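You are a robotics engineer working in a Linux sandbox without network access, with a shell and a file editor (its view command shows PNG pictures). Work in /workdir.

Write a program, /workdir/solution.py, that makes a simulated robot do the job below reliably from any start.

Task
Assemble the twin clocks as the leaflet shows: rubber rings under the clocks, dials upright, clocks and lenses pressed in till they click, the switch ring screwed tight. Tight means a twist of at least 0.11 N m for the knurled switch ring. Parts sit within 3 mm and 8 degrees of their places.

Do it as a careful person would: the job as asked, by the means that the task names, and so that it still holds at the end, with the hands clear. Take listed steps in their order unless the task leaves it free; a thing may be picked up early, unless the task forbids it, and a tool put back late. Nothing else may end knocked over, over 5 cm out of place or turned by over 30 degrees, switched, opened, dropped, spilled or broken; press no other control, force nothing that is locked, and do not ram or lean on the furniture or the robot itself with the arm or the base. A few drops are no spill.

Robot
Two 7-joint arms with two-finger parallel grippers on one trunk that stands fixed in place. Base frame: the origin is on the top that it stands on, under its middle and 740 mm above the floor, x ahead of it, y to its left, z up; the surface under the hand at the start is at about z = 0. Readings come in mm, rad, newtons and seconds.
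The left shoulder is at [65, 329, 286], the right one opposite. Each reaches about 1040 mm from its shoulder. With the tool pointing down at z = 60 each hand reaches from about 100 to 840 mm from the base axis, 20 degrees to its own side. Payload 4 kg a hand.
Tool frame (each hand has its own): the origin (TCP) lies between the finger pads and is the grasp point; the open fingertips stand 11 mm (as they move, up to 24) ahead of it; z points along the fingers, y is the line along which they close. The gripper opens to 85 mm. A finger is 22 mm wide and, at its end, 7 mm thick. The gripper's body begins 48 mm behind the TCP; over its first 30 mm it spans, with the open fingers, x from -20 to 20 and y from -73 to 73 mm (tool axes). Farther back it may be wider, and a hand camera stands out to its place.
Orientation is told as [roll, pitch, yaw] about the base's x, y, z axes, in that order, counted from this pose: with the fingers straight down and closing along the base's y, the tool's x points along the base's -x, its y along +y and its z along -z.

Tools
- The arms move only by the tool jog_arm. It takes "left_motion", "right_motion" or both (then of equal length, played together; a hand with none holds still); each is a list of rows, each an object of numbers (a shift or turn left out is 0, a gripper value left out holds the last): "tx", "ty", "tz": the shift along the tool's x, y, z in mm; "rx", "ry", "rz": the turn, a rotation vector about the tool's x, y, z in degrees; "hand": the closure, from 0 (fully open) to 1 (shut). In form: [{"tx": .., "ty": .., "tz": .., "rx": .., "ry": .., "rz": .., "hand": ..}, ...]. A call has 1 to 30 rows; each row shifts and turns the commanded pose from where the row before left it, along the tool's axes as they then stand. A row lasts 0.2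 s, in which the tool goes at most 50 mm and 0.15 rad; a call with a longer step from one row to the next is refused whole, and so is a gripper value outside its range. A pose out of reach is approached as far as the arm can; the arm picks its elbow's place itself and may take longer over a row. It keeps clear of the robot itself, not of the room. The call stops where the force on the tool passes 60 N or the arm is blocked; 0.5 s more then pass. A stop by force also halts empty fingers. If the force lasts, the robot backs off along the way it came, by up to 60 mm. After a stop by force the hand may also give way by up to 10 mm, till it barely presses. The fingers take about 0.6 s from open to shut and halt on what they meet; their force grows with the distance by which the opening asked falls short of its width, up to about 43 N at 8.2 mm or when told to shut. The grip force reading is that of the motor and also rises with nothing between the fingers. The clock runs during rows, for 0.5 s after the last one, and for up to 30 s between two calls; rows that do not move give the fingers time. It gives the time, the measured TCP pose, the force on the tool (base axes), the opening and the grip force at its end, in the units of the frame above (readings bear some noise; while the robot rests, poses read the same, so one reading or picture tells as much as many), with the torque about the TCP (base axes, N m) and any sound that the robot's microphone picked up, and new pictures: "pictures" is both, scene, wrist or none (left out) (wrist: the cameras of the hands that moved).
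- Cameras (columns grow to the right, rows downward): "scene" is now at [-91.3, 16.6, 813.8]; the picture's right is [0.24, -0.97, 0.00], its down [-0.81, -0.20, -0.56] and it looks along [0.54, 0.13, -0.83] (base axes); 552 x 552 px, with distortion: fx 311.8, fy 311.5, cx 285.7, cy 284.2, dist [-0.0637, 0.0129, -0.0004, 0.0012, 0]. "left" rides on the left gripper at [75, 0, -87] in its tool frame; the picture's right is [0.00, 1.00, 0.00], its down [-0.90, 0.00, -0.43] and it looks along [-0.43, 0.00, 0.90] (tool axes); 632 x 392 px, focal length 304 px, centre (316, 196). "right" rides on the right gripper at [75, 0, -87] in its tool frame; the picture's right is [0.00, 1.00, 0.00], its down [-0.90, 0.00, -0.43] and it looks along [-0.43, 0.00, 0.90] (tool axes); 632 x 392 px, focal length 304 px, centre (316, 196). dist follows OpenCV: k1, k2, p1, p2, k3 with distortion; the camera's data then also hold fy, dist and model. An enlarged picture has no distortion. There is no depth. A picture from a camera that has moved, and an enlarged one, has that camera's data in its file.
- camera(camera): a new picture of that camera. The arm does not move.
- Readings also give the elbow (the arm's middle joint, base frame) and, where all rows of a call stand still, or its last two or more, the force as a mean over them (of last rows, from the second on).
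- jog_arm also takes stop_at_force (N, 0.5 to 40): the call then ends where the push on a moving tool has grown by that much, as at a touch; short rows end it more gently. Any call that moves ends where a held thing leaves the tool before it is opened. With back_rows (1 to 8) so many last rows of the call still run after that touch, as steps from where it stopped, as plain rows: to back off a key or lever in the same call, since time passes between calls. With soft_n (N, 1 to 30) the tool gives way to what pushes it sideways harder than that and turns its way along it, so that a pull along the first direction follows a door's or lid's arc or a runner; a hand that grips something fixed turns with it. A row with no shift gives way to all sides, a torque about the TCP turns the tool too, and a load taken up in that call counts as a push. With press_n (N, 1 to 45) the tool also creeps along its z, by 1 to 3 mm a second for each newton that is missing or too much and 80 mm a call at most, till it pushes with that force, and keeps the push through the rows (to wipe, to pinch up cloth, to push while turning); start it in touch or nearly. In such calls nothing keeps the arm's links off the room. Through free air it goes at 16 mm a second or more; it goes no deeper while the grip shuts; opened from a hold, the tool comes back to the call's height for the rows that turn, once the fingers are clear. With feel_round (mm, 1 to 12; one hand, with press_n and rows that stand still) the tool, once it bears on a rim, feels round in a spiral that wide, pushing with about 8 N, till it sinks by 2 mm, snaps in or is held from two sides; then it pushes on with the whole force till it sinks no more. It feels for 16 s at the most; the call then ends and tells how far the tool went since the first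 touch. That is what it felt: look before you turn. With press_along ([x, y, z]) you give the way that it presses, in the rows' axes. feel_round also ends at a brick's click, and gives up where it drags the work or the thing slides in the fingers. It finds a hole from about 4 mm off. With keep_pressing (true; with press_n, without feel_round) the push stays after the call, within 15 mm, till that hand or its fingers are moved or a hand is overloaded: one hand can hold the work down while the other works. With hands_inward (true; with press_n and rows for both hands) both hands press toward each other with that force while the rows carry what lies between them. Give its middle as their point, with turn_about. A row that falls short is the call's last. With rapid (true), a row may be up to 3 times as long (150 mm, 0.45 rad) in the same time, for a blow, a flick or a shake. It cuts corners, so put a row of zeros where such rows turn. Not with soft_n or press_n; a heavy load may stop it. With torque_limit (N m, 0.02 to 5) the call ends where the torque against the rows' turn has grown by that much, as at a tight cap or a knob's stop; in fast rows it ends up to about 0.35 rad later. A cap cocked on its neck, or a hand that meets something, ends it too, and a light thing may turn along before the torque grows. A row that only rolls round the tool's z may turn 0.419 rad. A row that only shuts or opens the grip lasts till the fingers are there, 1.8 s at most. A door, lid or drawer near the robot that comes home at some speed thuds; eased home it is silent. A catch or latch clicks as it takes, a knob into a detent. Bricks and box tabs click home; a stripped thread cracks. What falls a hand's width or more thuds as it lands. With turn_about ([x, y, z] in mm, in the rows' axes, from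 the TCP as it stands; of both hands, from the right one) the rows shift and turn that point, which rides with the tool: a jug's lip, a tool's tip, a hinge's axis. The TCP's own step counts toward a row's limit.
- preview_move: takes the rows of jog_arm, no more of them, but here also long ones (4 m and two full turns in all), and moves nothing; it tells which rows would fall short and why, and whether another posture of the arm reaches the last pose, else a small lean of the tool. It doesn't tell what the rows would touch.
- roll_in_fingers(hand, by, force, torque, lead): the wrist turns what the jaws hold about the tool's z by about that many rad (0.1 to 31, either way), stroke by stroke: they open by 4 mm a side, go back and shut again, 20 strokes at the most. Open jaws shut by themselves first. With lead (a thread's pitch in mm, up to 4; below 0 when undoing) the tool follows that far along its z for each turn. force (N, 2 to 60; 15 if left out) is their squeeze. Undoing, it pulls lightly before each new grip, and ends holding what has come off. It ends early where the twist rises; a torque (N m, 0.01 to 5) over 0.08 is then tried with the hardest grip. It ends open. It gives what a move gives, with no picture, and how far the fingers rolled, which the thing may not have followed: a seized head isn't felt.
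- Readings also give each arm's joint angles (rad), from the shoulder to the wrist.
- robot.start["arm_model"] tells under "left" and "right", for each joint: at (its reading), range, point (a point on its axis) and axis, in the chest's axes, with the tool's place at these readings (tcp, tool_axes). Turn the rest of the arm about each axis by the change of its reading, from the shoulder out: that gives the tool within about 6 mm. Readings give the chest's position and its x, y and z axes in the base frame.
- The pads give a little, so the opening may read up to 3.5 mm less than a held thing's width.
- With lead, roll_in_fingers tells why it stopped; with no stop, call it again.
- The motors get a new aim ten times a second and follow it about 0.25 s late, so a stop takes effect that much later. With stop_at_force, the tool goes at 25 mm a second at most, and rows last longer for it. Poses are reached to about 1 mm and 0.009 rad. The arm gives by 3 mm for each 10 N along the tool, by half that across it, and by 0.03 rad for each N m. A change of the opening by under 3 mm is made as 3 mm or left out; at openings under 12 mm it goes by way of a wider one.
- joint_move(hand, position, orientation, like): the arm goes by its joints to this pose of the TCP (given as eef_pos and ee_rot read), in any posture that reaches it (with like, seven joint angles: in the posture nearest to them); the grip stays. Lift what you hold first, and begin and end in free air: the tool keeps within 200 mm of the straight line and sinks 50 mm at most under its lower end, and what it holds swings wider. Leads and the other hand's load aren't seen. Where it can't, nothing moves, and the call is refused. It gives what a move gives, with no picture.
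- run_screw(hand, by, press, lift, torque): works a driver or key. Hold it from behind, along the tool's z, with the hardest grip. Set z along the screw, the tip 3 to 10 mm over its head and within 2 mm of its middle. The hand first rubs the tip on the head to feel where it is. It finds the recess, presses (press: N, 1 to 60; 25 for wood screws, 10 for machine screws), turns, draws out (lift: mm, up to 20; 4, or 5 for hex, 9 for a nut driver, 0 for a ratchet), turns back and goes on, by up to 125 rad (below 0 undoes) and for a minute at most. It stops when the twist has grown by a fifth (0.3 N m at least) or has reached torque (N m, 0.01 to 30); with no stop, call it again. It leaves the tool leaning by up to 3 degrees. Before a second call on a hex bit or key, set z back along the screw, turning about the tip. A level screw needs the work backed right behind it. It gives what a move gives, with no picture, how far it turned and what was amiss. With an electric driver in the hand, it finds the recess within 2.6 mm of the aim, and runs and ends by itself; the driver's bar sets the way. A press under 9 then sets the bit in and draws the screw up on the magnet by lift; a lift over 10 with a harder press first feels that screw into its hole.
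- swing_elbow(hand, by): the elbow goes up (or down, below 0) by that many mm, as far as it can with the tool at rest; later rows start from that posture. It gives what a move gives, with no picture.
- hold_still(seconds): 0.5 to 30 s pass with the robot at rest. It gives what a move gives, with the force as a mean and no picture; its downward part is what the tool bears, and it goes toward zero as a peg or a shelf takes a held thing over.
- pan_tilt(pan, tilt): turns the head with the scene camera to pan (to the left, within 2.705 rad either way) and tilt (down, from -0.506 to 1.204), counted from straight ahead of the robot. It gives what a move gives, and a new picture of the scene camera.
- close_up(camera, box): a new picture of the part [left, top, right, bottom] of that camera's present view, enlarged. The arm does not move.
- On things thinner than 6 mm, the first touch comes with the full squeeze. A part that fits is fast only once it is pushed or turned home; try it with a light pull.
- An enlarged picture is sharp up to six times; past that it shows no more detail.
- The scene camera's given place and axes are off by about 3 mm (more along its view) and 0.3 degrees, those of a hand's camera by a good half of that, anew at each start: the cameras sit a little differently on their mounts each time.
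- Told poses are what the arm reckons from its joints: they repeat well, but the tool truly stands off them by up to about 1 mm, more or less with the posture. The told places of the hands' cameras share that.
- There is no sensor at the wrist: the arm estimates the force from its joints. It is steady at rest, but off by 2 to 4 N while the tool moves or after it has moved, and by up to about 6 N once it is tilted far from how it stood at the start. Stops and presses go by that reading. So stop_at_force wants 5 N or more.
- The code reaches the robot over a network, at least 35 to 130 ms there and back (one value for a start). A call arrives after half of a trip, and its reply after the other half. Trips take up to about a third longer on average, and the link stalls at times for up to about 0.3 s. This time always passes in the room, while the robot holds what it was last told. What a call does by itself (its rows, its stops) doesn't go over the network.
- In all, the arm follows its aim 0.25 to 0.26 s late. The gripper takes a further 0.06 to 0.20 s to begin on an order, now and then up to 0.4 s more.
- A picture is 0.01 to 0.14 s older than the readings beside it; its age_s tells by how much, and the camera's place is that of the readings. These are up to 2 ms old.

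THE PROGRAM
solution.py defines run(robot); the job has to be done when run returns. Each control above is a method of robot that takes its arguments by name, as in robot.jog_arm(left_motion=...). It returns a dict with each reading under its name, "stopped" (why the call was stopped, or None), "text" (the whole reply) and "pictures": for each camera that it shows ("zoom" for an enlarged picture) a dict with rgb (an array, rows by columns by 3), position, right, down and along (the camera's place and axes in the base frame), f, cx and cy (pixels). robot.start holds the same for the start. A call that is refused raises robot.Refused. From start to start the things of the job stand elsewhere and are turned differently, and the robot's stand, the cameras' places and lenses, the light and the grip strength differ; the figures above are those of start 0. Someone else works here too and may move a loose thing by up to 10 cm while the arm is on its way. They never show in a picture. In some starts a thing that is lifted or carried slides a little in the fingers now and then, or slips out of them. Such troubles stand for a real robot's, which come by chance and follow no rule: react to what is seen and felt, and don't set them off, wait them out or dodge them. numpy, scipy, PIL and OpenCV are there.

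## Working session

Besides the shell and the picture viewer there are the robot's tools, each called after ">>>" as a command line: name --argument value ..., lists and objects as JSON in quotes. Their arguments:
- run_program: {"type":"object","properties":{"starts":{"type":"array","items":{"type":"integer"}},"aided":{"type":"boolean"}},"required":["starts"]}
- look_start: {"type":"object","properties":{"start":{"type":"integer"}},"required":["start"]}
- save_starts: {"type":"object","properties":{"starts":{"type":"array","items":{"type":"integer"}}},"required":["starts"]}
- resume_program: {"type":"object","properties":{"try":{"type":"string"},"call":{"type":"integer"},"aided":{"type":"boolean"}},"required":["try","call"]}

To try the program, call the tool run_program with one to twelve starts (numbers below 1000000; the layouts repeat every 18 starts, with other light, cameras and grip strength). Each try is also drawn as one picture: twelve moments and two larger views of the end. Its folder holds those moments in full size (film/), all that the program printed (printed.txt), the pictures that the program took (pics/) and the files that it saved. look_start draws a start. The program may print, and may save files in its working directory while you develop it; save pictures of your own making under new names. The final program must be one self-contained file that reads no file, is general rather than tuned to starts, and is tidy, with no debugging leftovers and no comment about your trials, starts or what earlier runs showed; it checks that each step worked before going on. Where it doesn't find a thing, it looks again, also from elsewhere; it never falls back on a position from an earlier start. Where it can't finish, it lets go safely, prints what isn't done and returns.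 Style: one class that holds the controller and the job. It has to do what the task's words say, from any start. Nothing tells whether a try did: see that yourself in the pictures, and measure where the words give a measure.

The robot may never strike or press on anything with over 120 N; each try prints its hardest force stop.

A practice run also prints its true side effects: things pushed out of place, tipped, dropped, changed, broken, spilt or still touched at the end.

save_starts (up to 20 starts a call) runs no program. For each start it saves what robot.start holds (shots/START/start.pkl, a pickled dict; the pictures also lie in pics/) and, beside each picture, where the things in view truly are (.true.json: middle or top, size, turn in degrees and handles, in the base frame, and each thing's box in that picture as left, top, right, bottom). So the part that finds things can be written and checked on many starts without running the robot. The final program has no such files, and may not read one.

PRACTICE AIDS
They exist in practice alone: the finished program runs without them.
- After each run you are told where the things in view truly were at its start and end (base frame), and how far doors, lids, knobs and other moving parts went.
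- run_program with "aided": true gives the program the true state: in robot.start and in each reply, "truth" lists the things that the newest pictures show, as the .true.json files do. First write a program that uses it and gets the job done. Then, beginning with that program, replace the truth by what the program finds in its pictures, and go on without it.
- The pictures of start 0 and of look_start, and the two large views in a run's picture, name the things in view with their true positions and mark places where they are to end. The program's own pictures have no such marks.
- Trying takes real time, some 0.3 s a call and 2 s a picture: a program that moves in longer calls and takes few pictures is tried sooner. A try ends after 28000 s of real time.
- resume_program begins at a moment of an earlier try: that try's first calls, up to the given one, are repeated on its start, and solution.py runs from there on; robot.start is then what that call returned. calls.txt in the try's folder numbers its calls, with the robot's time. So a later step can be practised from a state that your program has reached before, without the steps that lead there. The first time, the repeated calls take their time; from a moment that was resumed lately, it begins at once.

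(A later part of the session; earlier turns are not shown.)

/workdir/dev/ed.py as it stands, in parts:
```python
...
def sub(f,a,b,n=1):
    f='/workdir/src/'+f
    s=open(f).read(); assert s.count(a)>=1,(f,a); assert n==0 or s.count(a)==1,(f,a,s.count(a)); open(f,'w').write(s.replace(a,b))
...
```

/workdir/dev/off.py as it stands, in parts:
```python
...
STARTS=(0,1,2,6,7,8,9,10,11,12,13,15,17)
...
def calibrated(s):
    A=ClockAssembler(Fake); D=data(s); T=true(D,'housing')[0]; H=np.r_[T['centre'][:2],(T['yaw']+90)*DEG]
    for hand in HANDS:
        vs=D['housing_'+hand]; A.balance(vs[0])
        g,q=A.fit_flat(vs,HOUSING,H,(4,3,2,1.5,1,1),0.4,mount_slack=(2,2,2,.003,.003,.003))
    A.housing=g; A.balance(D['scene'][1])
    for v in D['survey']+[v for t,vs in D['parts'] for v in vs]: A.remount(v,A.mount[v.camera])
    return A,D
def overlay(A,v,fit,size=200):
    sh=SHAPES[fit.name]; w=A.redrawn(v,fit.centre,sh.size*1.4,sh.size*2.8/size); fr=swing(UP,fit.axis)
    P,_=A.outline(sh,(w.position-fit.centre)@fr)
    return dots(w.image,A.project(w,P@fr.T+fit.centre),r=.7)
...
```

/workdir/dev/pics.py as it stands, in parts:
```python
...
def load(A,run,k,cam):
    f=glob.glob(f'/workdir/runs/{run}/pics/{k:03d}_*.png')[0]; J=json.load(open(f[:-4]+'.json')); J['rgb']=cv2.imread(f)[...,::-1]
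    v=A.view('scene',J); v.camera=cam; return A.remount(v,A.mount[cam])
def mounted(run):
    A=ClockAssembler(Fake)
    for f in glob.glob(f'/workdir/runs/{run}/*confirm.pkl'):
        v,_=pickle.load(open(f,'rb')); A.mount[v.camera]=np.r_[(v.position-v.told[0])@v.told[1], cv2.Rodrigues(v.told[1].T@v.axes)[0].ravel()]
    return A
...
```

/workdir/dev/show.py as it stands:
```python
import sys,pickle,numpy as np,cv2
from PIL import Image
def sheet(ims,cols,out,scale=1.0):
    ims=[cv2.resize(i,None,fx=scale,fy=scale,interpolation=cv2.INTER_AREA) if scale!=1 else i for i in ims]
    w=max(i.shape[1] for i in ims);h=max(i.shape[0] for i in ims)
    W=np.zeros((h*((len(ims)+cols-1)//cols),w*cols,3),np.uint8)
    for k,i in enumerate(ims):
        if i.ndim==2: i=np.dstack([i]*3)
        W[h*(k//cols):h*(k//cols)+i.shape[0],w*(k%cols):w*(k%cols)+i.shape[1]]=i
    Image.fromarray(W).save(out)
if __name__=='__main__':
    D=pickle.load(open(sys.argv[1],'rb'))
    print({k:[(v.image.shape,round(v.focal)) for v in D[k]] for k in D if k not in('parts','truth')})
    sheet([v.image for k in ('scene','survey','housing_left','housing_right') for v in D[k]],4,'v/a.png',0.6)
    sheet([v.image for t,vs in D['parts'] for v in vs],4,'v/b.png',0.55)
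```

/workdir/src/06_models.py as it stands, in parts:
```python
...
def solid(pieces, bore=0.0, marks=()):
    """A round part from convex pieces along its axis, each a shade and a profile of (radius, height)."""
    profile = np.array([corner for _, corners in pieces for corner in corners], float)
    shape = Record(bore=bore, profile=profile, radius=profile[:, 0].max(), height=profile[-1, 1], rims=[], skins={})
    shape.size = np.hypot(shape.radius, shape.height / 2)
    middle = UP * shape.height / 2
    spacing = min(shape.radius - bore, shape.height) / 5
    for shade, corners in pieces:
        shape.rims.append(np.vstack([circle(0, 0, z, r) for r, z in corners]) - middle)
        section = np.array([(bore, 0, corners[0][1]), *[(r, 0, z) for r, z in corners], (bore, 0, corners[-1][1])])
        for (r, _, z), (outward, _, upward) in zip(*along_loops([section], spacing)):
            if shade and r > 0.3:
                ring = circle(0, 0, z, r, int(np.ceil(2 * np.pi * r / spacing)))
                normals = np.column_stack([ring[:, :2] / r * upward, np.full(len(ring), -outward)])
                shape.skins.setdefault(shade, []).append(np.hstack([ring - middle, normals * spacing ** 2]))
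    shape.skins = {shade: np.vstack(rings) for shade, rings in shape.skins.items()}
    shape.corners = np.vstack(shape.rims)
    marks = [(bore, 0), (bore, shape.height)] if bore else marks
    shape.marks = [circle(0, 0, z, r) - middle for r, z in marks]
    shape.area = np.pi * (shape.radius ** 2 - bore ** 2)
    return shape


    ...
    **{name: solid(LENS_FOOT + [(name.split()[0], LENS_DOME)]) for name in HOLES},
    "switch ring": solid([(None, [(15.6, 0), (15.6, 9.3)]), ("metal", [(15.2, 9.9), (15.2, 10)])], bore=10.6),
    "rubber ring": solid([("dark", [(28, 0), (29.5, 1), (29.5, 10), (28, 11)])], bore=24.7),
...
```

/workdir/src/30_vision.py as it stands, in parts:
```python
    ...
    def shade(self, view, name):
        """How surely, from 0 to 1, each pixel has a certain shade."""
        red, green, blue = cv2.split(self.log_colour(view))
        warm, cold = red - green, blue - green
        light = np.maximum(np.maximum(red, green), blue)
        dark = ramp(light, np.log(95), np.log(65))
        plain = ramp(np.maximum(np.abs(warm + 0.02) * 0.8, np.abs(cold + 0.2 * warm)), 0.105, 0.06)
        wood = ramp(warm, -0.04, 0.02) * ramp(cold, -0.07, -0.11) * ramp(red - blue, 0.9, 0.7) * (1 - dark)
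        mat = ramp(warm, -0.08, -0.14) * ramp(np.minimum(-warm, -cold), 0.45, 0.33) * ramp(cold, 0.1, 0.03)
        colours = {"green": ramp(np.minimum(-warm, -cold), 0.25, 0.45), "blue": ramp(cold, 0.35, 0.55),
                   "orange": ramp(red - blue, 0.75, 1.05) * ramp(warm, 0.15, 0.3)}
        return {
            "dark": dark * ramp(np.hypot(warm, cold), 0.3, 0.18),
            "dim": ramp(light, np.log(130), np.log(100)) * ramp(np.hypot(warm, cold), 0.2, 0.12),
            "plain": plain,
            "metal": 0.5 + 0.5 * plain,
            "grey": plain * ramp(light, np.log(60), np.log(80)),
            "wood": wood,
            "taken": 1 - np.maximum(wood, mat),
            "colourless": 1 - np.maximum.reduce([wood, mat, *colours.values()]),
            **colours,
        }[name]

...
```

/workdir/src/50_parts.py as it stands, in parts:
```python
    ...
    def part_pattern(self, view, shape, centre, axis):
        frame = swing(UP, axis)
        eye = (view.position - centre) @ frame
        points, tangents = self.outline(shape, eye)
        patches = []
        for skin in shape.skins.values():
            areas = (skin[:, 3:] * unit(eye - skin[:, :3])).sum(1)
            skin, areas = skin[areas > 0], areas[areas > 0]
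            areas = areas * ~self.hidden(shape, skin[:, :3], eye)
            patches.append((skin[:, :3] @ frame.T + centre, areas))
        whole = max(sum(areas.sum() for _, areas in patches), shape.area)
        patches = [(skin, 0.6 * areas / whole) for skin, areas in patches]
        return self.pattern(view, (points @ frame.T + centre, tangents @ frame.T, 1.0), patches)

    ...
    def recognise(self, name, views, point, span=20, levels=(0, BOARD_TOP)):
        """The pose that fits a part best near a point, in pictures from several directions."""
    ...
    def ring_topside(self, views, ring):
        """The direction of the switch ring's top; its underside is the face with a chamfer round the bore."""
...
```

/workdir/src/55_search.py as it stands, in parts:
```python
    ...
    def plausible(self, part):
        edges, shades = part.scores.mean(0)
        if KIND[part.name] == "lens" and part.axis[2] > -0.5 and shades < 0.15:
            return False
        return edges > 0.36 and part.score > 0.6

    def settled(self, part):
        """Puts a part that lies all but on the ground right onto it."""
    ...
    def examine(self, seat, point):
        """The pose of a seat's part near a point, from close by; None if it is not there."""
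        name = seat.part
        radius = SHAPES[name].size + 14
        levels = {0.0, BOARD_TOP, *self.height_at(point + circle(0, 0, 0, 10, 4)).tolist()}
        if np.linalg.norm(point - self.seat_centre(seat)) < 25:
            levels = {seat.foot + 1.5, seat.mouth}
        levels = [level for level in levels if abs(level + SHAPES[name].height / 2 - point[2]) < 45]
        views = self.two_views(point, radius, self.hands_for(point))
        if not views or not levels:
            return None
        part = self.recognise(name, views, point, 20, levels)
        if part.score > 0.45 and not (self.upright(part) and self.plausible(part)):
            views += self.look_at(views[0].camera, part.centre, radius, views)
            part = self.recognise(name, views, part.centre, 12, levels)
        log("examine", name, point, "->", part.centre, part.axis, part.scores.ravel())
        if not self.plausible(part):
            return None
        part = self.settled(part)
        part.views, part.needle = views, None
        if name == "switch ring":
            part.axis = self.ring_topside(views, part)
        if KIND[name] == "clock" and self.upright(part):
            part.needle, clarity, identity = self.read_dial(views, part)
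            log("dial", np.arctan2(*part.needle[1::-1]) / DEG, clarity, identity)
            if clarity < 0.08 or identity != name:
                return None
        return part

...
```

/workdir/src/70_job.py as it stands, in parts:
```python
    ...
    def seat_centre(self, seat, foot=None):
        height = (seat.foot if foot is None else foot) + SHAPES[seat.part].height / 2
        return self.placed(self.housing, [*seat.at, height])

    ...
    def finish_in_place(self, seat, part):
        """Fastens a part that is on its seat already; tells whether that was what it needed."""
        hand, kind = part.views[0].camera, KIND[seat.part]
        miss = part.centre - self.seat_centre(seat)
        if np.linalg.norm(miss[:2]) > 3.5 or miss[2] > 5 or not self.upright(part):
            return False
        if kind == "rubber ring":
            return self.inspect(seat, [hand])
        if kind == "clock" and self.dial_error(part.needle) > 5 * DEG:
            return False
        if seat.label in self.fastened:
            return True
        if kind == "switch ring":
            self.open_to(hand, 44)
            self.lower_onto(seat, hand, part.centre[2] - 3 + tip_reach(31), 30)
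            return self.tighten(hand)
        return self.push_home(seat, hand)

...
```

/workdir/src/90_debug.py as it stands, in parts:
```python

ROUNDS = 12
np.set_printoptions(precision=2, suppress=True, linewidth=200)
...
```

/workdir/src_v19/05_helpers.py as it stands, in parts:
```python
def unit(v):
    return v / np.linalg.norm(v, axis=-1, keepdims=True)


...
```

```bash
cd /workdir && cut -c1-240 runs/025_start3/log.txt | head -150
```

```text
spot housing [317.5 152.    0. ] 1.9
calibrate left 3 [318.4  150.36   0.  ] 0.9 [-0.14  0.65  3.96  0.5   0.13  0.08]
calibrate right 3 [318.92 150.43   0.  ] 0.88 [ 0.91  0.07 -3.09  1.17  0.32  0.  ]
head 0.88
----- switch ring 271.9
survey [0.01 0.01 0.  ] 0.87
examine switch ring [239.16 -40.05  25.  ] -> [237.37 -40.37  23.  ] [0. 0. 1.] [0.7  0.45 0.55 0.4 ]
   face 0.96 -0.85
   face 0.84 -0.92
options 0 []
options 30 ['r7.1', 'r7.1', 'r7.1', 'r7.1']
grasp right [ 8.    0.   21.91] [0.64 0.   0.77] tool z [ 0.31 -0.56 -0.77] x [-0.37  0.67 -0.64] 48 7.11
confirm [-0.21  0.11 -0.  ] [0.52 0.  ] 0.63
closed 31.7 31.5 [0.3, -0.8, 1.9]
width 31.7
width 31.7
in hand [ 0.06 -0.    0.76] [0.45 0.  ] lower [-0.61  0.    2.37] 0.4
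   askew [-3.37  0.    6.31] 0.16 0.47
   TRUE [ 0.5  -0.65 -0.05] tilt 180 yaw -68.0
set down at [275.83  10.3   18.  ] tool z [ 0.66 -0.37 -0.66] axis [ 0.87 -0.5   0.  ]
width 31.2
landed [-0.36  0.38 -0.95]
----- switch ring 304.9
survey [0.01 0.02 0.  ] 0.87
examine switch ring [279.96  12.24  31.  ] -> [275.93  12.59  34.59] [ 0.86 -0.51 -0.  ] [0.35 0.   0.53 0.01]
examine switch ring [224.   551.48  13.  ] -> [222.4  570.8   26.61] [ 0.81 -0.12  0.58] [0.   0.   0.01 0.  ]
examine switch ring [387.66 153.31  79.  ] -> [391.64 156.21  61.43] [0.11 0.15 0.98] [0.11 0.43 0.1  0.43 0.1  0.44]
survey [0.01 0.03 0.  ] 0.88
unfold left [-1.639, 0.253, -1.025, 1.934, 0.243, 1.089, 2.433]
examine switch ring [330.45 -66.63  31.  ] -> [330.47 -62.95  27.05] [-0.05  0.08  1.  ] [0.16 0.41 0.08 0.4  0.14 0.43]
examine switch ring [458.98 572.43  13.  ] -> [470.9  584.     8.13] [0.03 0.01 1.  ] [0.11 0.38 0.01 0.35 0.07 0.36]
examine switch ring [ 351.59 -314.54   13.  ] -> [ 351.42 -315.56   13.48] [0.8  0.6  0.01] [0.33 0.   0.2  0.  ]
examine switch ring [251.92 150.27  91.  ] -> [253.28 149.72  77.97] [-0.21  0.31  0.93] [0.44 0.42 0.28 0.43 0.29 0.46]
survey [0.01 0.03 0.  ] 0.88
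examine switch ring [355.52 420.55  25.  ] -> [370.72 418.63  16.71] [-0.32 -0.94 -0.1 ] [0.31 0.   0.45 0.  ]
examine switch ring [360.13 367.92  25.  ] -> [354.72 371.65  38.39] [-0.25 -0.57  0.78] [0.23 0.17 0.28 0.2 ]
examine switch ring [342.64 289.8   25.  ] -> [357.01 282.87  42.79] [-0.23 -0.16  0.96] [0.25 0.18 0.22 0.16]
examine switch ring [ 448.92 -369.16    7.  ] -> [ 429.05 -372.81   10.53] [-0.41 -0.91 -0.05] [0.4  0.   0.24 0.  ]
examine switch ring [343.57 384.21  25.  ] -> [343.91 378.48  33.99] [-0.81 -0.28  0.51] [0.19 0.16 0.48 0.  ]
Setback: no switch ring is to be seen 
----- switch ring 471.0
survey [0.01 0.03 0.  ] 0.88
examine switch ring [276.79  13.23  31.  ] -> [277.04  10.51  31.94] [-0.3   0.78  0.56] [0.12 0.13 0.18 0.2 ]
examine switch ring [221.73 555.94  13.  ] -> [241.24 573.99  15.52] [-0.95  0.31  0.01] [0.01 0.   0.01 0.  ]
examine switch ring [387.64 153.43  79.  ] -> [392.44 156.92  58.81] [0.05 0.11 0.99] [0.1  0.44 0.1  0.44 0.12 0.44]
survey [0.01 0.02 0.  ] 0.88
examine switch ring [330.41 -66.44  31.  ] -> [330.4  -63.2   24.29] [-0.03  0.22  0.98] [0.17 0.4  0.12 0.41 0.11 0.4 ]
examine switch ring [458.68 572.98  13.  ] -> [469.68 584.69  22.87] [ 0.13 -0.22  0.97] [0.12 0.33 0.11 0.32 0.13 0.3 ]
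examine switch ring [360.09 421.53  25.  ] -> [362.35 424.58  27.49] [0.02 1.   0.02] [0.43 0.   0.59 0.   0.12 0.  ]
examine switch ring [251.92 150.27  91.  ] -> [251.26 150.12  78.18] [0.25 0.04 0.97] [0.43 0.4  0.27 0.45 0.45 0.45]
   face 0.85 0.18
   face 0.95 -0.16
   face 0.95 -0.25
options 0 []
options 30 ['r8.9', 'r9.2', 'r9.3', 'r9.3']
grasp right [-6.    0.   20.41] [-0.94  0.    0.34] tool z [ 0.82 -0.11 -0.56] x [0.56 0.   0.83] 48 8.94
confirm [ 0.2   0.02 -0.5 ] [0.15 0.05] 0.0
closed 28.3 31.3 [-0.1, 0.6, 3.6]
   touch [  0.1  -0.1 -11.9] [-0.6, -0.7, 3.5] stopped in row 2 (right hand): the force on the tool changed by as much as was asked; the commanded pose now lies on the row's line, as far along as t
   touch [  0.1  -0.1 -11.7] [-2.3, -2.5, 1.5] stopped in row 4 (right hand): the force on the tool changed by as much as was asked; the commanded pose now lies on the row's line, as far along as t
----- switch ring 610.9
survey [-0.01 -0.02  0.  ] 0.87
examine switch ring [251.92 150.27  91.  ] -> [251.15 150.04  78.22] [0.26 0.03 0.97] [0.43 0.4  0.27 0.45 0.44 0.45]
   face 0.85 0.03
   face 0.95 -0.28
   face 0.95 -0.37
options 0 []
options 30 ['r9.2', 'r9.3', 'r9.4', 'r9.4']
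grasp right [ 4.    0.   20.41] [0.5  0.   0.87] tool z [ 0.22 -0.23 -0.95] x [-0.89  0.34 -0.29] 48 9.21
confirm [ 0.03 -0.11 -0.45] [0.09 0.05] 0.01
closed 28.8 31.9 [-0.4, -2.4, 0.3]
   touch [  0.   -0.1 -11.9] [-2.3, -3.2, -0.2] stopped in row 2 (right hand): the force on the tool changed by as much as was asked; the commanded pose now lies on the row's line, as far along as t
   touch [  0.1   0.1 -11.7] [-1.3, -2.7, -5.2] stopped in row 5 (right hand): the force on the tool changed by as much as was asked; the commanded pose now lies on the row's line, as far along as t
----- switch ring 645.0
survey [-0.09 -0.1   0.  ] 0.88
examine switch ring [251.92 150.27  91.  ] -> [251.63 149.87  78.82] [0.15 0.18 0.97] [0.44 0.42 0.23 0.45 0.46 0.43]
   face 0.9 0.01
   face 0.95 -0.28
   face 0.9 -0.47
options 0 []
options 30 ['r8.9', 'r8.9', 'l9.0', 'r9.0']
   no route right [145.61 126.86 223.1 ] [ 0.61  0.14 -0.78] [0.71 0.35 0.62] from [294.9  61.8 160.5]
   no route right [163.34  96.81 224.62] [ 0.52  0.31 -0.8 ] [0.63 0.5  0.6 ] from [294.9  61.8 160.5]
grasp right [-4.    0.   18.41] [-0.77  0.    0.64] tool z [ 0.38  0.46 -0.8 ] x [0.51 0.62 0.6 ] 48 8.99
confirm [-0.13 -0.19 -0.68] [0.34 0.02] 0.0
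closed 28.1 31.2 [-1.1, 0.0, 1.0]
   touch [ -0.2  -0.5 -11.9] [-1.8, -3.7, 2.2] stopped in row 2 (right hand): the force on the tool changed by as much as was asked; the commanded pose now lies on the row's line, as far along as t
   touch [ -0.1  -0.4 -11.9] [-2.2, -4.1, 2.7] stopped in row 4 (right hand): the force on the tool changed by as much as was asked; the commanded pose now lies on the row's line, as far along as t
----- switch ring 677.7
   objection right [ 350. -560.  180.] [-0. -0. -1.] [-0.34  0.94 -0.  ] right hand would fall short: row 6 (row 6: joint 4 at its end (1 is at the shoulder); short by 33.0 mm and 0.052 rad; another posture of the arm reaches the last pose)
   objection right [ 350. -560.  180.] [-0. -0. -1.] [-0.34  0.94 -0.  ] right hand would fall short: row 11, 12, 13 (row 11: joint 4 at its end (1 is at the shoulder); short by 28.0 mm and 0.209 rad; another posture of the arm reaches the 
survey [-0.25 -0.35  0.01] 0.88
examine switch ring [251.92 150.27  91.  ] -> [250.83 149.1   79.29] [-0.09  0.29  0.95] [0.44 0.45 0.24 0.4  0.29 0.45]
examine switch ring [279.98  12.24  31.  ] -> [275.87  12.85  34.79] [-0.82  0.57 -0.04] [0.33 0.02 0.28 0.04]
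examine switch ring [387.47 154.87  79.  ] -> [393.65 152.76  55.73] [-0.07 -0.02  1.  ] [0.1  0.42 0.12 0.45 0.05 0.39]
survey [-0.25 -0.33  0.  ] 0.88
examine switch ring [332.6  -64.51  31.  ] -> [325.04 -71.76  53.02] [0.38 0.03 0.92] [0.2  0.3  0.1  0.42 0.16 0.43]
examine switch ring [458.39 572.89  13.  ] -> [471.15 584.16  17.7 ] [ 0.25 -0.01  0.97] [0.14 0.32 0.06 0.37 0.09 0.34]
examine switch ring [ 352.59 -313.31   13.  ] -> [ 351.27 -315.68   12.3 ] [ 0.8   0.6  -0.01] [0.31 0.   0.21 0.  ]
survey [-0.23 -0.37  0.  ] 0.87
examine switch ring [348.81 420.29  25.  ] -> [361.26 399.54  24.56] [-0.02  0.02  1.  ] [0.21 0.14 0.18 0.17]
examine switch ring [360.94 369.19  25.  ] -> [355.69 371.96  38.93] [-0.18 -0.57  0.8 ] [0.23 0.16 0.29 0.2 ]
examine switch ring [342.95 290.33  25.  ] -> [342.53 296.07  32.61] [-0.85  0.03  0.52] [0.19 0.16 0.42 0.  ]
examine switch ring [361.06 309.04  25.  ] -> [345.74 292.86  27.94] [-0.57 -0.02  0.82] [0.36 0.09 0.19 0.15]
examine switch ring [372.88 420.34  25.  ] -> [368.02 400.75  39.01] [0.36 0.77 0.53] [0.4  0.   0.26 0.2 ]
Setback: no switch ring is to be seen 
----- switch ring 812.3
survey [-0.24 -0.33  0.01] 0.87
examine switch ring [251.92 150.27  91.  ] -> [251.19 150.02  78.66] [0.09 0.22 0.97] [0.43 0.43 0.26 0.43 0.46 0.42]
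   face 0.9 -0.49
   face 0.93 -0.29
   face 0.88 -0.34
options 0 []
options 30 ['r9.2', 'l9.6', 'l9.8', 'r9.8']
grasp right [-2.    0.   21.91] [-0.64  0.    0.77] tool z [ 0.52  0.08 -0.85] x [0.75 0.43 0.5 ] 48 9.24
confirm [-0.26 -0.1  -0.95] [0.3 0. ] 0.0
closed 28.8 31.4 [-1.6, -4.9, 3.1]
   touch [  0.1  -0.1 -11.8] [0.4, -4.0, 1.6] stopped in row 2 (right hand): the force on the tool changed by as much as was asked; the commanded pose now lies on the row's line, as far along as t
   touch [  0.2   0.2 -11.6] [-2.2, -5.0, 1.4] stopped in row 4 (right hand): the force on the tool changed by as much as was asked; the commanded pose now lies on the row's line, as far along as t
----- switch ring 843.8
survey [-0.29 -0.31  0.01] 0.88
examine switch ring [251.92 150.27  91.  ] -> [251.11 148.88  78.01] [0.19 0.24 0.95] [0.41 0.41 0.23 0.45 0.32 0.44]
examine switch ring [276.81  13.24  31.  ] -> [275.53  11.95  34.26] [-0.85  0.52 -0.03] [0.4  0.02 0.39 0.03]
examine switch ring [387.24 156.23  79.  ] -> [390.41 152.92  60.59] [-0.04 -0.01  1.  ] [0.09 0.42 0.09 0.45 0.1  0.39]
survey [-0.29 -0.32  0.01] 0.87
examine switch ring [217.1  566.12  13.  ] -> [230.02 579.41  16.69] [ 0.95 -0.31  0.01] [0.   0.   0.02 0.  ]
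examine switch ring [331.76 -64.95  31.  ] -> [325.63 -71.71  53.1 ] [0.19 0.25 0.95] [0.21 0.35 0.15 0.42 0.15 0.38]
examine switch ring [458.89 572.28  13.  ] -> [469.83 583.79  20.22] [-0.27 -0.2   0.94] [0.15 0.41 0.04 0.29 0.12 0.28]
unfold right [-1.623, 0.243, -0.998, 1.936, 0.23, 1.084, 2.443]
examine switch ring [358.66 422.32  25.  ] -> [371.62 418.64  12.92] [-0.29 -0.96 -0.04] [0.41 0.   0.26 0.09]
survey [-0.3  -0.31  0.01] 0.88
examine switch ring [360.36 368.19  25.  ] -> [344.67 377.76  33.87] [-0.78 -0.26  0.57] [0.17 0.16 0.49 0.  ]
examine switch ring [342.52 290.17  25.  ] -> [346.56 297.96  32.21] [-0.55  0.19  0.82] [0.27 0.12 0.18 0.17]
examine switch ring [360.24 401.27  25.  ] -> [346.26 383.93  28.61] [-0.56 -0.04  0.82] [0.18 0.16 0.36 0.09]
Setback: no switch ring is to be seen 
----- switch ring 980.8
survey [-0.28 -0.33  0.01] 0.87
examine switch ring [251.92 150.27  91.  ] -> [251.04 149.83  78.74] [0.07 0.21 0.97] [0.44 0.43 0.26 0.43 0.46 0.42]
   face 0.91 -0.26
   face 0.93 -0.3
   face 0.88 -0.23
options 0 []
options 30 ['l9.3', 'r9.4', 'l9.7', 'l9.8']
grasp left [ 6.    0.   18.41] [0.87 0.   0.5 ] tool z [ 0.02  0.74 -0.68] x [-0.1  -0.67 -0.73] 39 9.32
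confirm [-0.24  0.04 -0.27] [0.08 0.01] 0.02
closed 28.1 32.1 [2.6, -1.3, 2.2]
   touch [ -0.2   0.  -11.8] [-1.1, 0.6, -1.4] stopped in row 2 (left hand): the force on the tool changed by as much as was asked; the commanded pose now lies on the row's line, as far along as th
   touch [  0.    0.2 -11.4] [-1.0, -0.6, -7.0] stopped in row 4 (left hand): the force on the tool changed by as much as was asked; the commanded pose now lies on the row's line, as far along as th
----- switch ring 1017.6
survey [-0.37 -0.19  0.  ] 0.87
```

View /workdir/runs/025_start3/film.png

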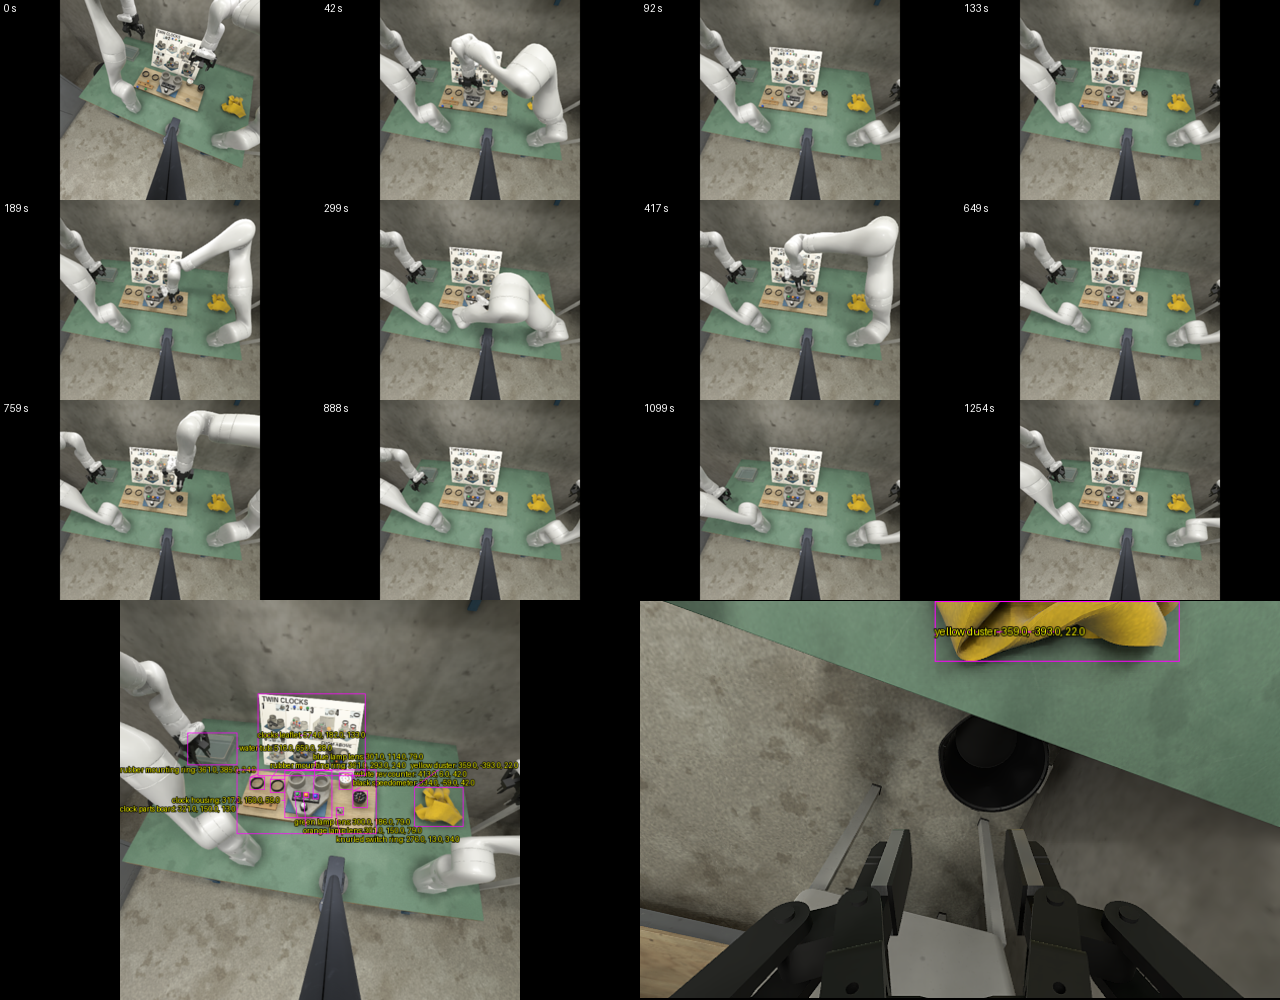

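```bash
cd /workdir/dev && cat pics.py; ls ../runs/025_start3/pics | head -80 | tr '\n' ' '; ls ../runs/025_start3/pics | wc -l; cat t3.py | head -60
```

```text
from off import *
import json
def files(run): return sorted(glob.glob(f'/workdir/runs/{run}/pics/*.png'),key=lambda f:int(f.split('/')[-1].split('_')[0]))
def load(A,run,k,cam):
    f=glob.glob(f'/workdir/runs/{run}/pics/{k:03d}_*.png')[0]; J=json.load(open(f[:-4]+'.json')); J['rgb']=cv2.imread(f)[...,::-1]
    v=A.view('scene',J); v.camera=cam; return A.remount(v,A.mount[cam])
def mounted(run):
    A=ClockAssembler(Fake)
    for f in glob.glob(f'/workdir/runs/{run}/*confirm.pkl'):
        v,_=pickle.load(open(f,'rb')); A.mount[v.camera]=np.r_[(v.position-v.told[0])@v.told[1], cv2.Rodrigues(v.told[1].T@v.axes)[0].ravel()]
    return A
if __name__=='__main__':
    run=sys.argv[1]; ims=[]; W=int(sys.argv[4]) if len(sys.argv)>4 else 230
    for f in files(run):
        if not int(sys.argv[2])<=int(f.split('/')[-1].split('_')[0])<=int(sys.argv[3]): continue
        im=cv2.imread(f)[...,::-1]
        if im.shape[0]==im.shape[1] and len(sys.argv)<6: continue
        im=np.ascontiguousarray(cv2.resize(im,(W,int(W*im.shape[0]/im.shape[1])),interpolation=cv2.INTER_AREA)); cv2.putText(im,f.split('/')[-1][:-4],(2,12),0,0.45,(255,255,0)); ims.append(im)
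    sheet(ims,1380//W,'/workdir/v/a.png',1)
1000_zoom.json 1000_zoom.png 1003_zoom.json 1003_zoom.png 1006_zoom.json 1006_zoom.png 1009_zoom.json 1009_zoom.png 1012_zoom.json 1012_zoom.png 1015_zoom.json 1015_zoom.png 1019_zoom.json 1019_zoom.png 1020_zoom.json 1020_zoom.png 1023_zoom.json 1023_zoom.png 1026_zoom.json 1026_zoom.png 1029_zoom.json 1029_zoom.png 1033_zoom.json 1033_zoom.png 216_scene.json 216_scene.png 217_zoom.json 217_zoom.png 218_zoom.json 218_zoom.png 221_zoom.json 221_zoom.png 224_zoom.json 224_zoom.png 228_zoom.json 228_zoom.png 233_zoom.json 233_zoom.png 236_zoom.json 236_zoom.png 240_zoom.json 240_zoom.png 243_zoom.json 243_zoom.png 244_zoom.json 244_zoom.png 245_zoom.json 245_zoom.png 246_zoom.json 246_zoom.png 249_zoom.json 249_zoom.png 252_zoom.json 252_zoom.png 256_zoom.json 256_zoom.png 262_zoom.json 262_zoom.png 272_zoom.json 272_zoom.png 273_zoom.json 273_zoom.png 277_zoom.json 277_zoom.png 280_zoom.json 280_zoom.png 285_zoom.json 285_zoom.png 288_zoom.json 288_zoom.png 294_zoom.json 294_zoom.png 297_zoom.json 297_zoom.png 300_zoom.json 300_zoom.png 303_zoom.json 303_zoom.png 304_zoom.json 304_zoom.png 500
from pics import *
import off
def L(*a): print('%.2f'%a[2],end=' ')
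off.log=L
A=mounted('024_start3'); name='switch ring'
for ks,pt,lv in (((197,200,204),(266,-30,23),18),((220,223,226),(238,-40,23),18),((256,259,277),(252,150,91),86),((306,309,326),(252,150,91),86)):
    vs=[load(A,'024_start3',k,'right') for k in ks]
    f=A.standing(name,vs,np.array(pt,float),lv,8); print(ks,A.ring_topside(vs,f))
vs=[load(A,'024_start3',k,'right') for k in (340,343,346)]
f=A.recognise(name,vs,np.array([251.3,150.5,91.]),20,[87.5,95]); print(f.centre,f.axis,A.ring_topside(vs,f))
for k in ('021','024'):
    v,w=pickle.load(open(f'/workdir/runs/024_start3/{k}_inhand.pkl','rb')); print(A.ring_topside([v],w))
for s in STARTS:
    A,D=calibrated(s)
    for t,vs in D['parts']:
        if 'switch' in t['name']:
            f=A.standing(name,vs[:2],np.array(t['centre']),18,8); print(s,A.ring_topside(vs,f)[2],end=' | ')
```

```bash
cd /workdir/dev && python pics.py 025_start3 249 300 340
```

```text
(no output)
```

View /workdir/v/a.png

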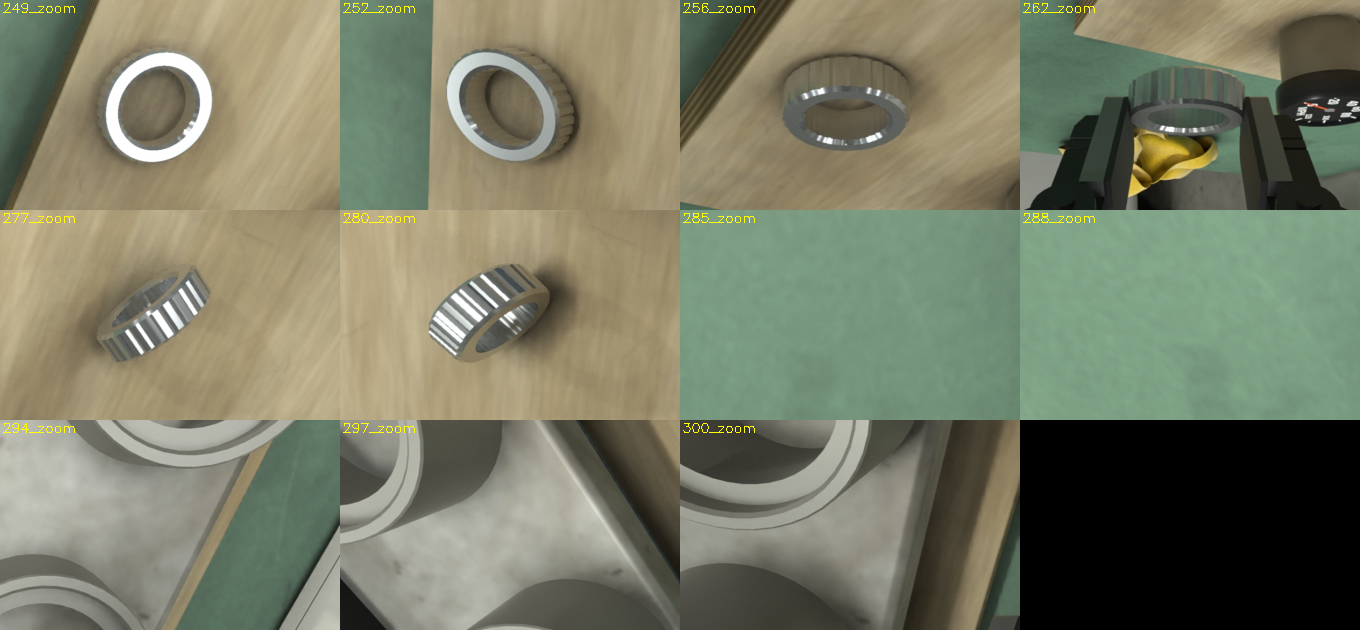

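```bash
cd /workdir
python - <<'E'
import sys; sys.path.insert(0,'/workdir/dev')
from ed import *
sub('06_models.py','''solid([(None, [(15.6, 0), (15.6, 9.3)]), ("metal", [(15.2, 9.9), (15.2, 10)])], bore=10.6)''','''solid([("chrome", [(15.2, 0), (15.6, 0.7), (15.6, 9.3), (15.2, 10)])], bore=10.6)''')
sub('30_vision.py','''            "metal": 0.5 + 0.5 * plain,
''','''            "metal": 0.5 + 0.5 * plain,
            "chrome": 0.5 + 0.5 * plain,
''')
sub('50_parts.py','''        for skin in shape.skins.values():
            areas = (skin[:, 3:] * unit(eye - skin[:, :3])).sum(1)
''','''        for shade, skin in shape.skins.items():
            normals, to_eye = unit(skin[:, 3:]), unit(eye - skin[:, :3])
            areas = (skin[:, 3:] * to_eye).sum(1)
            if shade == "chrome":
                mirrored = 2 * normals * (normals * to_eye).sum(1)[:, None] - to_eye
                areas = areas * (mirrored @ frame[2] > 0)
''')
E
cat dev/ed.py; cat dev/off.py
```

```text
import re
def sub(f,a,b,n=1):
    f='/workdir/src/'+f
    s=open(f).read(); assert s.count(a)>=1,(f,a); assert n==0 or s.count(a)==1,(f,a,s.count(a)); open(f,'w').write(s.replace(a,b))
def method(f,name,new):
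    f='/workdir/src/'+f
    s=open(f).read()
    m=re.search(r'(    @staticmethod\n)?    def '+name+r'\(.*?\n(?=\n    (?:@staticmethod|def |# ---)|\n\ndef |\n*\Z)',s,re.S); assert m,name
    new=new.strip('\n')
    open(f,'w').write(s[:m.start()]+(new+'\n'+s[m.end():] if new else s[m.end()+1:]))
import sys,pickle,glob,time,numpy as np,cv2
sys.path.insert(0,'/workdir/dev')
from show import sheet
np.set_printoptions(precision=2,suppress=True,linewidth=220)
exec(''.join(open(f).read() for f in sorted(glob.glob('/workdir/src/[0-8]*.py'))),globals())
HOUSING=housing_model()
def log(*a): pass
save=truly=log
class Fake: start={}
STARTS=(0,1,2,6,7,8,9,10,11,12,13,15,17)
def data(s):
    D=pickle.load(open(f'/workdir/data/{s}.pkl','rb'))
    for v in [v for k in ('scene','survey','housing_left','housing_right') for v in D[k]]+[v for t,vs in D['parts'] for v in vs]: v.aim=np.eye(3); v.seen=np.ones(v.image.shape[:2],np.float32)
    for v in D['survey']: v.seen[232:]=0
    return D
def dots(im,U,c=(255,0,0),r=1.0):
    im=np.ascontiguousarray(np.clip(im,0,255).astype(np.uint8))
    for u in U:
        if np.abs(u).max()<5000: cv2.circle(im,(int(round(u[0]*16)),int(round(u[1]*16))),int(r*16),c,-1,cv2.LINE_AA,4)
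    return im
def true(D,name): return [t for t in D['truth'] if name in t['name']]
NAME={'green lamp lens':'green lens','orange lamp lens':'orange lens','blue lamp lens':'blue lens','rubber mounting ring':'rubber ring','knurled switch ring':'switch ring','black speedometer':'black clock','white rev counter':'white clock'}
def calibrated(s):
    A=ClockAssembler(Fake); D=data(s); T=true(D,'housing')[0]; H=np.r_[T['centre'][:2],(T['yaw']+90)*DEG]
    for hand in HANDS:
        vs=D['housing_'+hand]; A.balance(vs[0])
        g,q=A.fit_flat(vs,HOUSING,H,(4,3,2,1.5,1,1),0.4,mount_slack=(2,2,2,.003,.003,.003))
    A.housing=g; A.balance(D['scene'][1])
    for v in D['survey']+[v for t,vs in D['parts'] for v in vs]: A.remount(v,A.mount[v.camera])
    return A,D
def overlay(A,v,fit,size=200):
    sh=SHAPES[fit.name]; w=A.redrawn(v,fit.centre,sh.size*1.4,sh.size*2.8/size); fr=swing(UP,fit.axis)
    P,_=A.outline(sh,(w.position-fit.centre)@fr)
    return dots(w.image,A.project(w,P@fr.T+fit.centre),r=.7)
def benched(s):
    A,D=calibrated(s); full=D['scene'][0]; zs=D['scene'][1:]
    h,_=A.spot_flat(zs,HOUSING,A.housing,30,A.housing[2]+np.arange(-6,7,3)*DEG,1.5)
    A.mount['scene'][:3]+=np.r_[A.housing[:2]-h[:2],0]@zs[0].told[1]
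    for v in zs: A.remount(v,A.mount['scene'])
    h,q=A.fit_flat(zs,HOUSING,A.housing,(7,6,4,3,2,1.5),0.8,slack=(1e-3,1e-3,1e-5),mount_slack=(3,3,4,.005,.005,.005))
    A.remount(full,A.mount['scene'])
    A.board,sc=A.spot_flat([full],BOARD,[300,60],200,np.arange(-30,31,3)*DEG,4)
    A.board,qb=A.fit_flat(zs,BOARD,A.board,(10,7,5,3,2),1.0)
    A.leaflet,sl=A.spot_flat([full],LEAFLET,A.placed(A.board,[190,0,0]),200,A.board[2]+np.arange(-24,25,3)*DEG,4)
    A.leaflet,ql=A.fit_flat([full]+zs,LEAFLET,A.leaflet,(10,7,5,3),1.5)
    A.draw_maps(); A.q=(q,qb,ql)
    return A,D
```

```bash
cd /workdir && python - <<'E'
import sys; sys.path.insert(0,'/workdir/dev')
from ed import *
sub('06_models.py','''solid([("chrome", [(15.2, 0), (15.6, 0.7), (15.6, 9.3), (15.2, 10)])], bore=10.6)''','''solid([("chrome", [(15.2, 0), (15.6, 0.7), (15.6, 9.3), (15.2, 10)])], bore=10.6,
                         marks=[(15.1, 0), (15.1, 10)])''')
sub('06_models.py','''    marks = [(bore, 0), (bore, shape.height)] if bore else marks
''','''    marks = [*marks, (bore, 0), (bore, shape.height)] if bore else marks
''')
E
cd dev; cat > t3.py <<'E'
from pics import *
import off
A=mounted('024_start3'); name='switch ring'; ims=[]
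def show(tag,vs,f):
    print(tag,f.centre,f.axis,f.scores.ravel(),A.plausible(f),A.ring_topside(vs,f)); ims.extend(overlay(A,v,f,150) for v in vs[:2])
for ks,pt,lv in (((197,200),(266,-30,23),[0,18]),((220,223),(238,-40,23),[0,18]),((256,259),(252,150,91),[87.5,95]),((340,343,346),(251.3,150.5,91),[87.5,95])):
    vs=[load(A,'024_start3',k,'right') for k in ks]
    show(ks,vs,A.recognise(name,vs,np.array(pt,float),20,lv))
A=mounted('025_start3')
vs=[load(A,'025_start3',k,'right') for k in (277,280)]
show('rim',vs,A.recognise(name,vs,np.array([280,12,31.]),20,[0,18]))
for s in STARTS:
    A,D=calibrated(s)
    for t,vs in D['parts']:
        if 'switch' in t['name']:
            f=A.recognise(name,vs[:2],np.array(t['centre'])+[4,-3,2],20,[0,18]); f.c=f.centre; show((s,f.centre-t['centre']),vs,f)
sheet(ims,8,'/workdir/v/a.png',1)
E
python t3.py
```

```text
(197, 200) [265.66 -29.76  23.  ] [0. 0. 1.] [0.76 0.46 0.68 0.4 ] True [0. 0. 1.]
(220, 223) [237.35 -40.38  23.  ] [-0.  0.  1.] [0.69 0.45 0.51 0.4 ] True [ 0. -0. -1.]
(256, 259) [252.39 150.49  92.5 ] [-0. -0.  1.] [0.63 0.45 0.7  0.4 ] True [ 0.  0. -1.]
(340, 343, 346) [248.57 146.33  96.01] [-0.19 -0.37  0.91] [0.51 0.45 0.38 0.27 0.54 0.43] True [ 0.19  0.37 -0.91]
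rim [275.56  12.35  34.11] [ 0.86 -0.51  0.  ] [0.34 0.38 0.55 0.41] True [ 0.86 -0.51  0.  ]
(0, array([-0.38,  0.15,  0.  ])) [265.62 -29.85  23.  ] [-0. -0.  1.] [0.47 0.39 0.73 0.45] True [-0. -0.  1.]
(1, array([-0.65, -0.6 ,  0.  ])) [ 265.35 -130.6    23.  ] [0. 0. 1.] [0.66 0.45 0.33 0.4 ] True [0. 0. 1.]
(2, array([0.41, 0.61, 0.  ])) [ 266.41 -129.39   23.  ] [0. 0. 1.] [0.63 0.46 0.5  0.4 ] True [0. 0. 1.]
(6, array([-0.84,  0.28,  0.  ])) [ 216.16 -124.72   23.  ] [0. 0. 1.] [0.66 0.44 0.44 0.4 ] True [0. 0. 1.]
(7, array([-0.2 ,  0.95,  0.  ])) [265.8  -79.05  23.  ] [ 0. -0.  1.] [0.6  0.37 0.8  0.45] True [ 0. -0.  1.]
(8, array([0.43, 0.07, 0.  ])) [ 229.43 -121.93   23.  ] [-0.  0.  1.] [0.65 0.4  0.45 0.4 ] True [-0.  0.  1.]
(9, array([-1.  , -0.59,  0.  ])) [215.   -30.59  23.  ] [0. 0. 1.] [0.42 0.38 0.6  0.45] True [0. 0. 1.]
(10, array([-0.74,  0.76,  0.  ])) [ 215.26 -179.24   23.  ] [-0. -0.  1.] [0.72 0.45 0.56 0.45] True [-0. -0.  1.]
(11, array([0.44, 0.4 , 0.  ])) [266.44 -29.6   23.  ] [0. 0. 1.] [0.45 0.4  0.81 0.45] True [0. 0. 1.]
(12, array([-1.15, -0.58,  0.  ])) [ 214.85 -130.58   23.  ] [ 0. -0.  1.] [0.8  0.46 0.26 0.4 ] True [ 0. -0.  1.]
(13, array([0.28, 0.25, 0.  ])) [ 266.28 -129.75   23.  ] [-0.  0.  1.] [0.6  0.45 0.44 0.4 ] True [-0.  0.  1.]
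(15, array([0.09, 0.53, 0.  ])) [ 266.09 -129.47   23.  ] [-0.  0.  1.] [0.63 0.41 0.42 0.4 ] True [-0.  0.  1.]
(17, array([0.13, 0.95, 0.  ])) [271.13 -47.05  23.  ] [ 0. -0.  1.] [0.57 0.4  0.75 0.45] True [ 0. -0.  1.]
```

View /workdir/v/a.png

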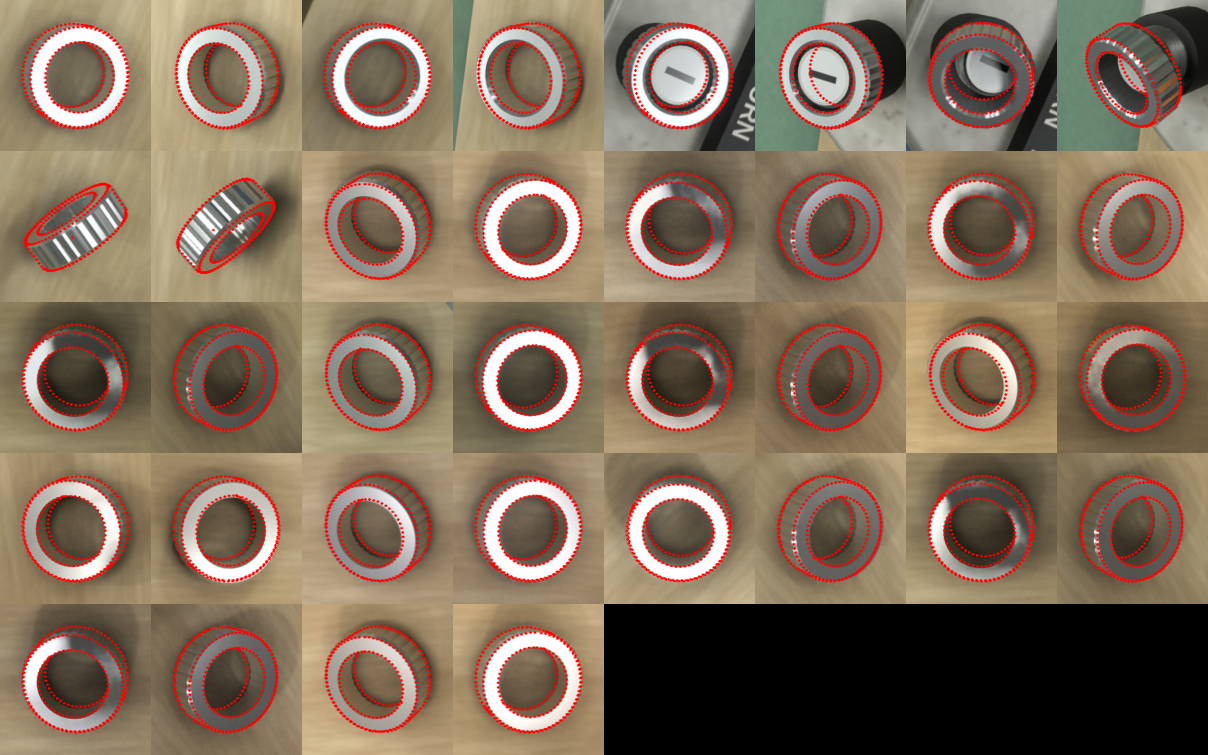

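```bash
cd /workdir && python - <<'E'
import sys; sys.path.insert(0,'/workdir/dev')
from ed import *
sub('55_search.py','''        if not self.plausible(part):
            return None
        part = self.settled(part)
''','''        miss = part.centre - self.seat_centre(seat)
        if not self.plausible(part) or np.linalg.norm(miss[:2]) < 12 and miss[2] < -5:
            return None
        part = self.settled(part)
''') if open('/workdir/src/55_search.py').read().count('part = self.settled(part)') else sub('50_parts.py','''        if not self.plausible(part):
            return None
        part = self.settled(part)
''','''        miss = part.centre - self.seat_centre(seat)
        if not self.plausible(part) or np.linalg.norm(miss[:2]) < 12 and miss[2] < -5:
            return None
        part = self.settled(part)
''')
E
sed -i 's/^ROUNDS = 12/ROUNDS = 6/' src/90_debug.py; sh build.sh
```

```text
(no output)
```

>>> resume_program --try "024_start3" --call 185 --aided true

```text
start 3: the program ran to its end; ended at 532 s after 147 calls; force stops 0; side effects: none; picture: runs/026_start3/film.png
truly, at the start (base frame, mm): clock housing middle [319.0, 150.0, 59.0], turned -90.0 degrees; rubber mounting ring middle [361.0, 385.0, 24.0], turned -90.0 degrees; rubber mounting ring middle [361.0, 293.0, 24.0], turned -90.0 degrees; green lamp lens middle [222.0, 316.0, 30.0], turned -88.0 degrees; orange lamp lens middle [295.0, 329.0, 30.0], turned 93.0 degrees; blue lamp lens middle [214.0, 387.0, 30.0], turned 89.0 degrees; black speedometer middle [394.0, -95.0, 42.0], turned -53.0 degrees; white rev counter middle [413.0, 6.0, 42.0], turned 3.0 degrees; knurled switch ring middle [266.0, -30.0, 23.0], turned -90.0 degrees; clock parts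 board middle [321.0, 150.0, 13.0], turned -90.0 degrees; water tub middle [516.0, 650.0, 28.0], turned -90.0 degrees; clocks leaflet middle [574.0, 182.0, 133.0], turned -90.0 degrees
truly, at the end (base frame, mm): clock housing middle [319.0, 150.0, 59.0], turned -90.0 degrees; rubber mounting ring middle [361.0, 385.0, 24.0], turned -90.0 degrees; rubber mounting ring middle [361.0, 293.0, 24.0], turned -90.0 degrees; green lamp lens middle [303.0, 186.0, 79.0], turned -85.0 degrees; orange lamp lens middle [303.0, 150.0, 79.0], turned 93.0 degrees; blue lamp lens middle [303.0, 114.0, 79.0], turned 113.0 degrees; black speedometer middle [334.0, -59.0, 42.0], turned -54.0 degrees; white rev counter middle [413.0, 6.0, 42.0], turned 3.0 degrees; knurled switch ring middle [252.0, 150.0, 91.0], turned -77.0 degrees; yellow duster middle [359.0, -393.0, 22.0], its own corners [[418.0, -370.0, 5.0], [465.0, -434.0, 17.0], [309.0, -335.0, 43.0], [354.0, -303.0, 1.0]], 20% lying open; water tub middle [516.0, 650.0, 28.0], turned -90.0 degrees; clock parts board middle [321.0, 150.0, 13.0], turned -90.0 degrees; clocks leaflet middle [574.0, 182.0, 133.0], turned -90.0 degrees
The twin clocks are assembled.
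```

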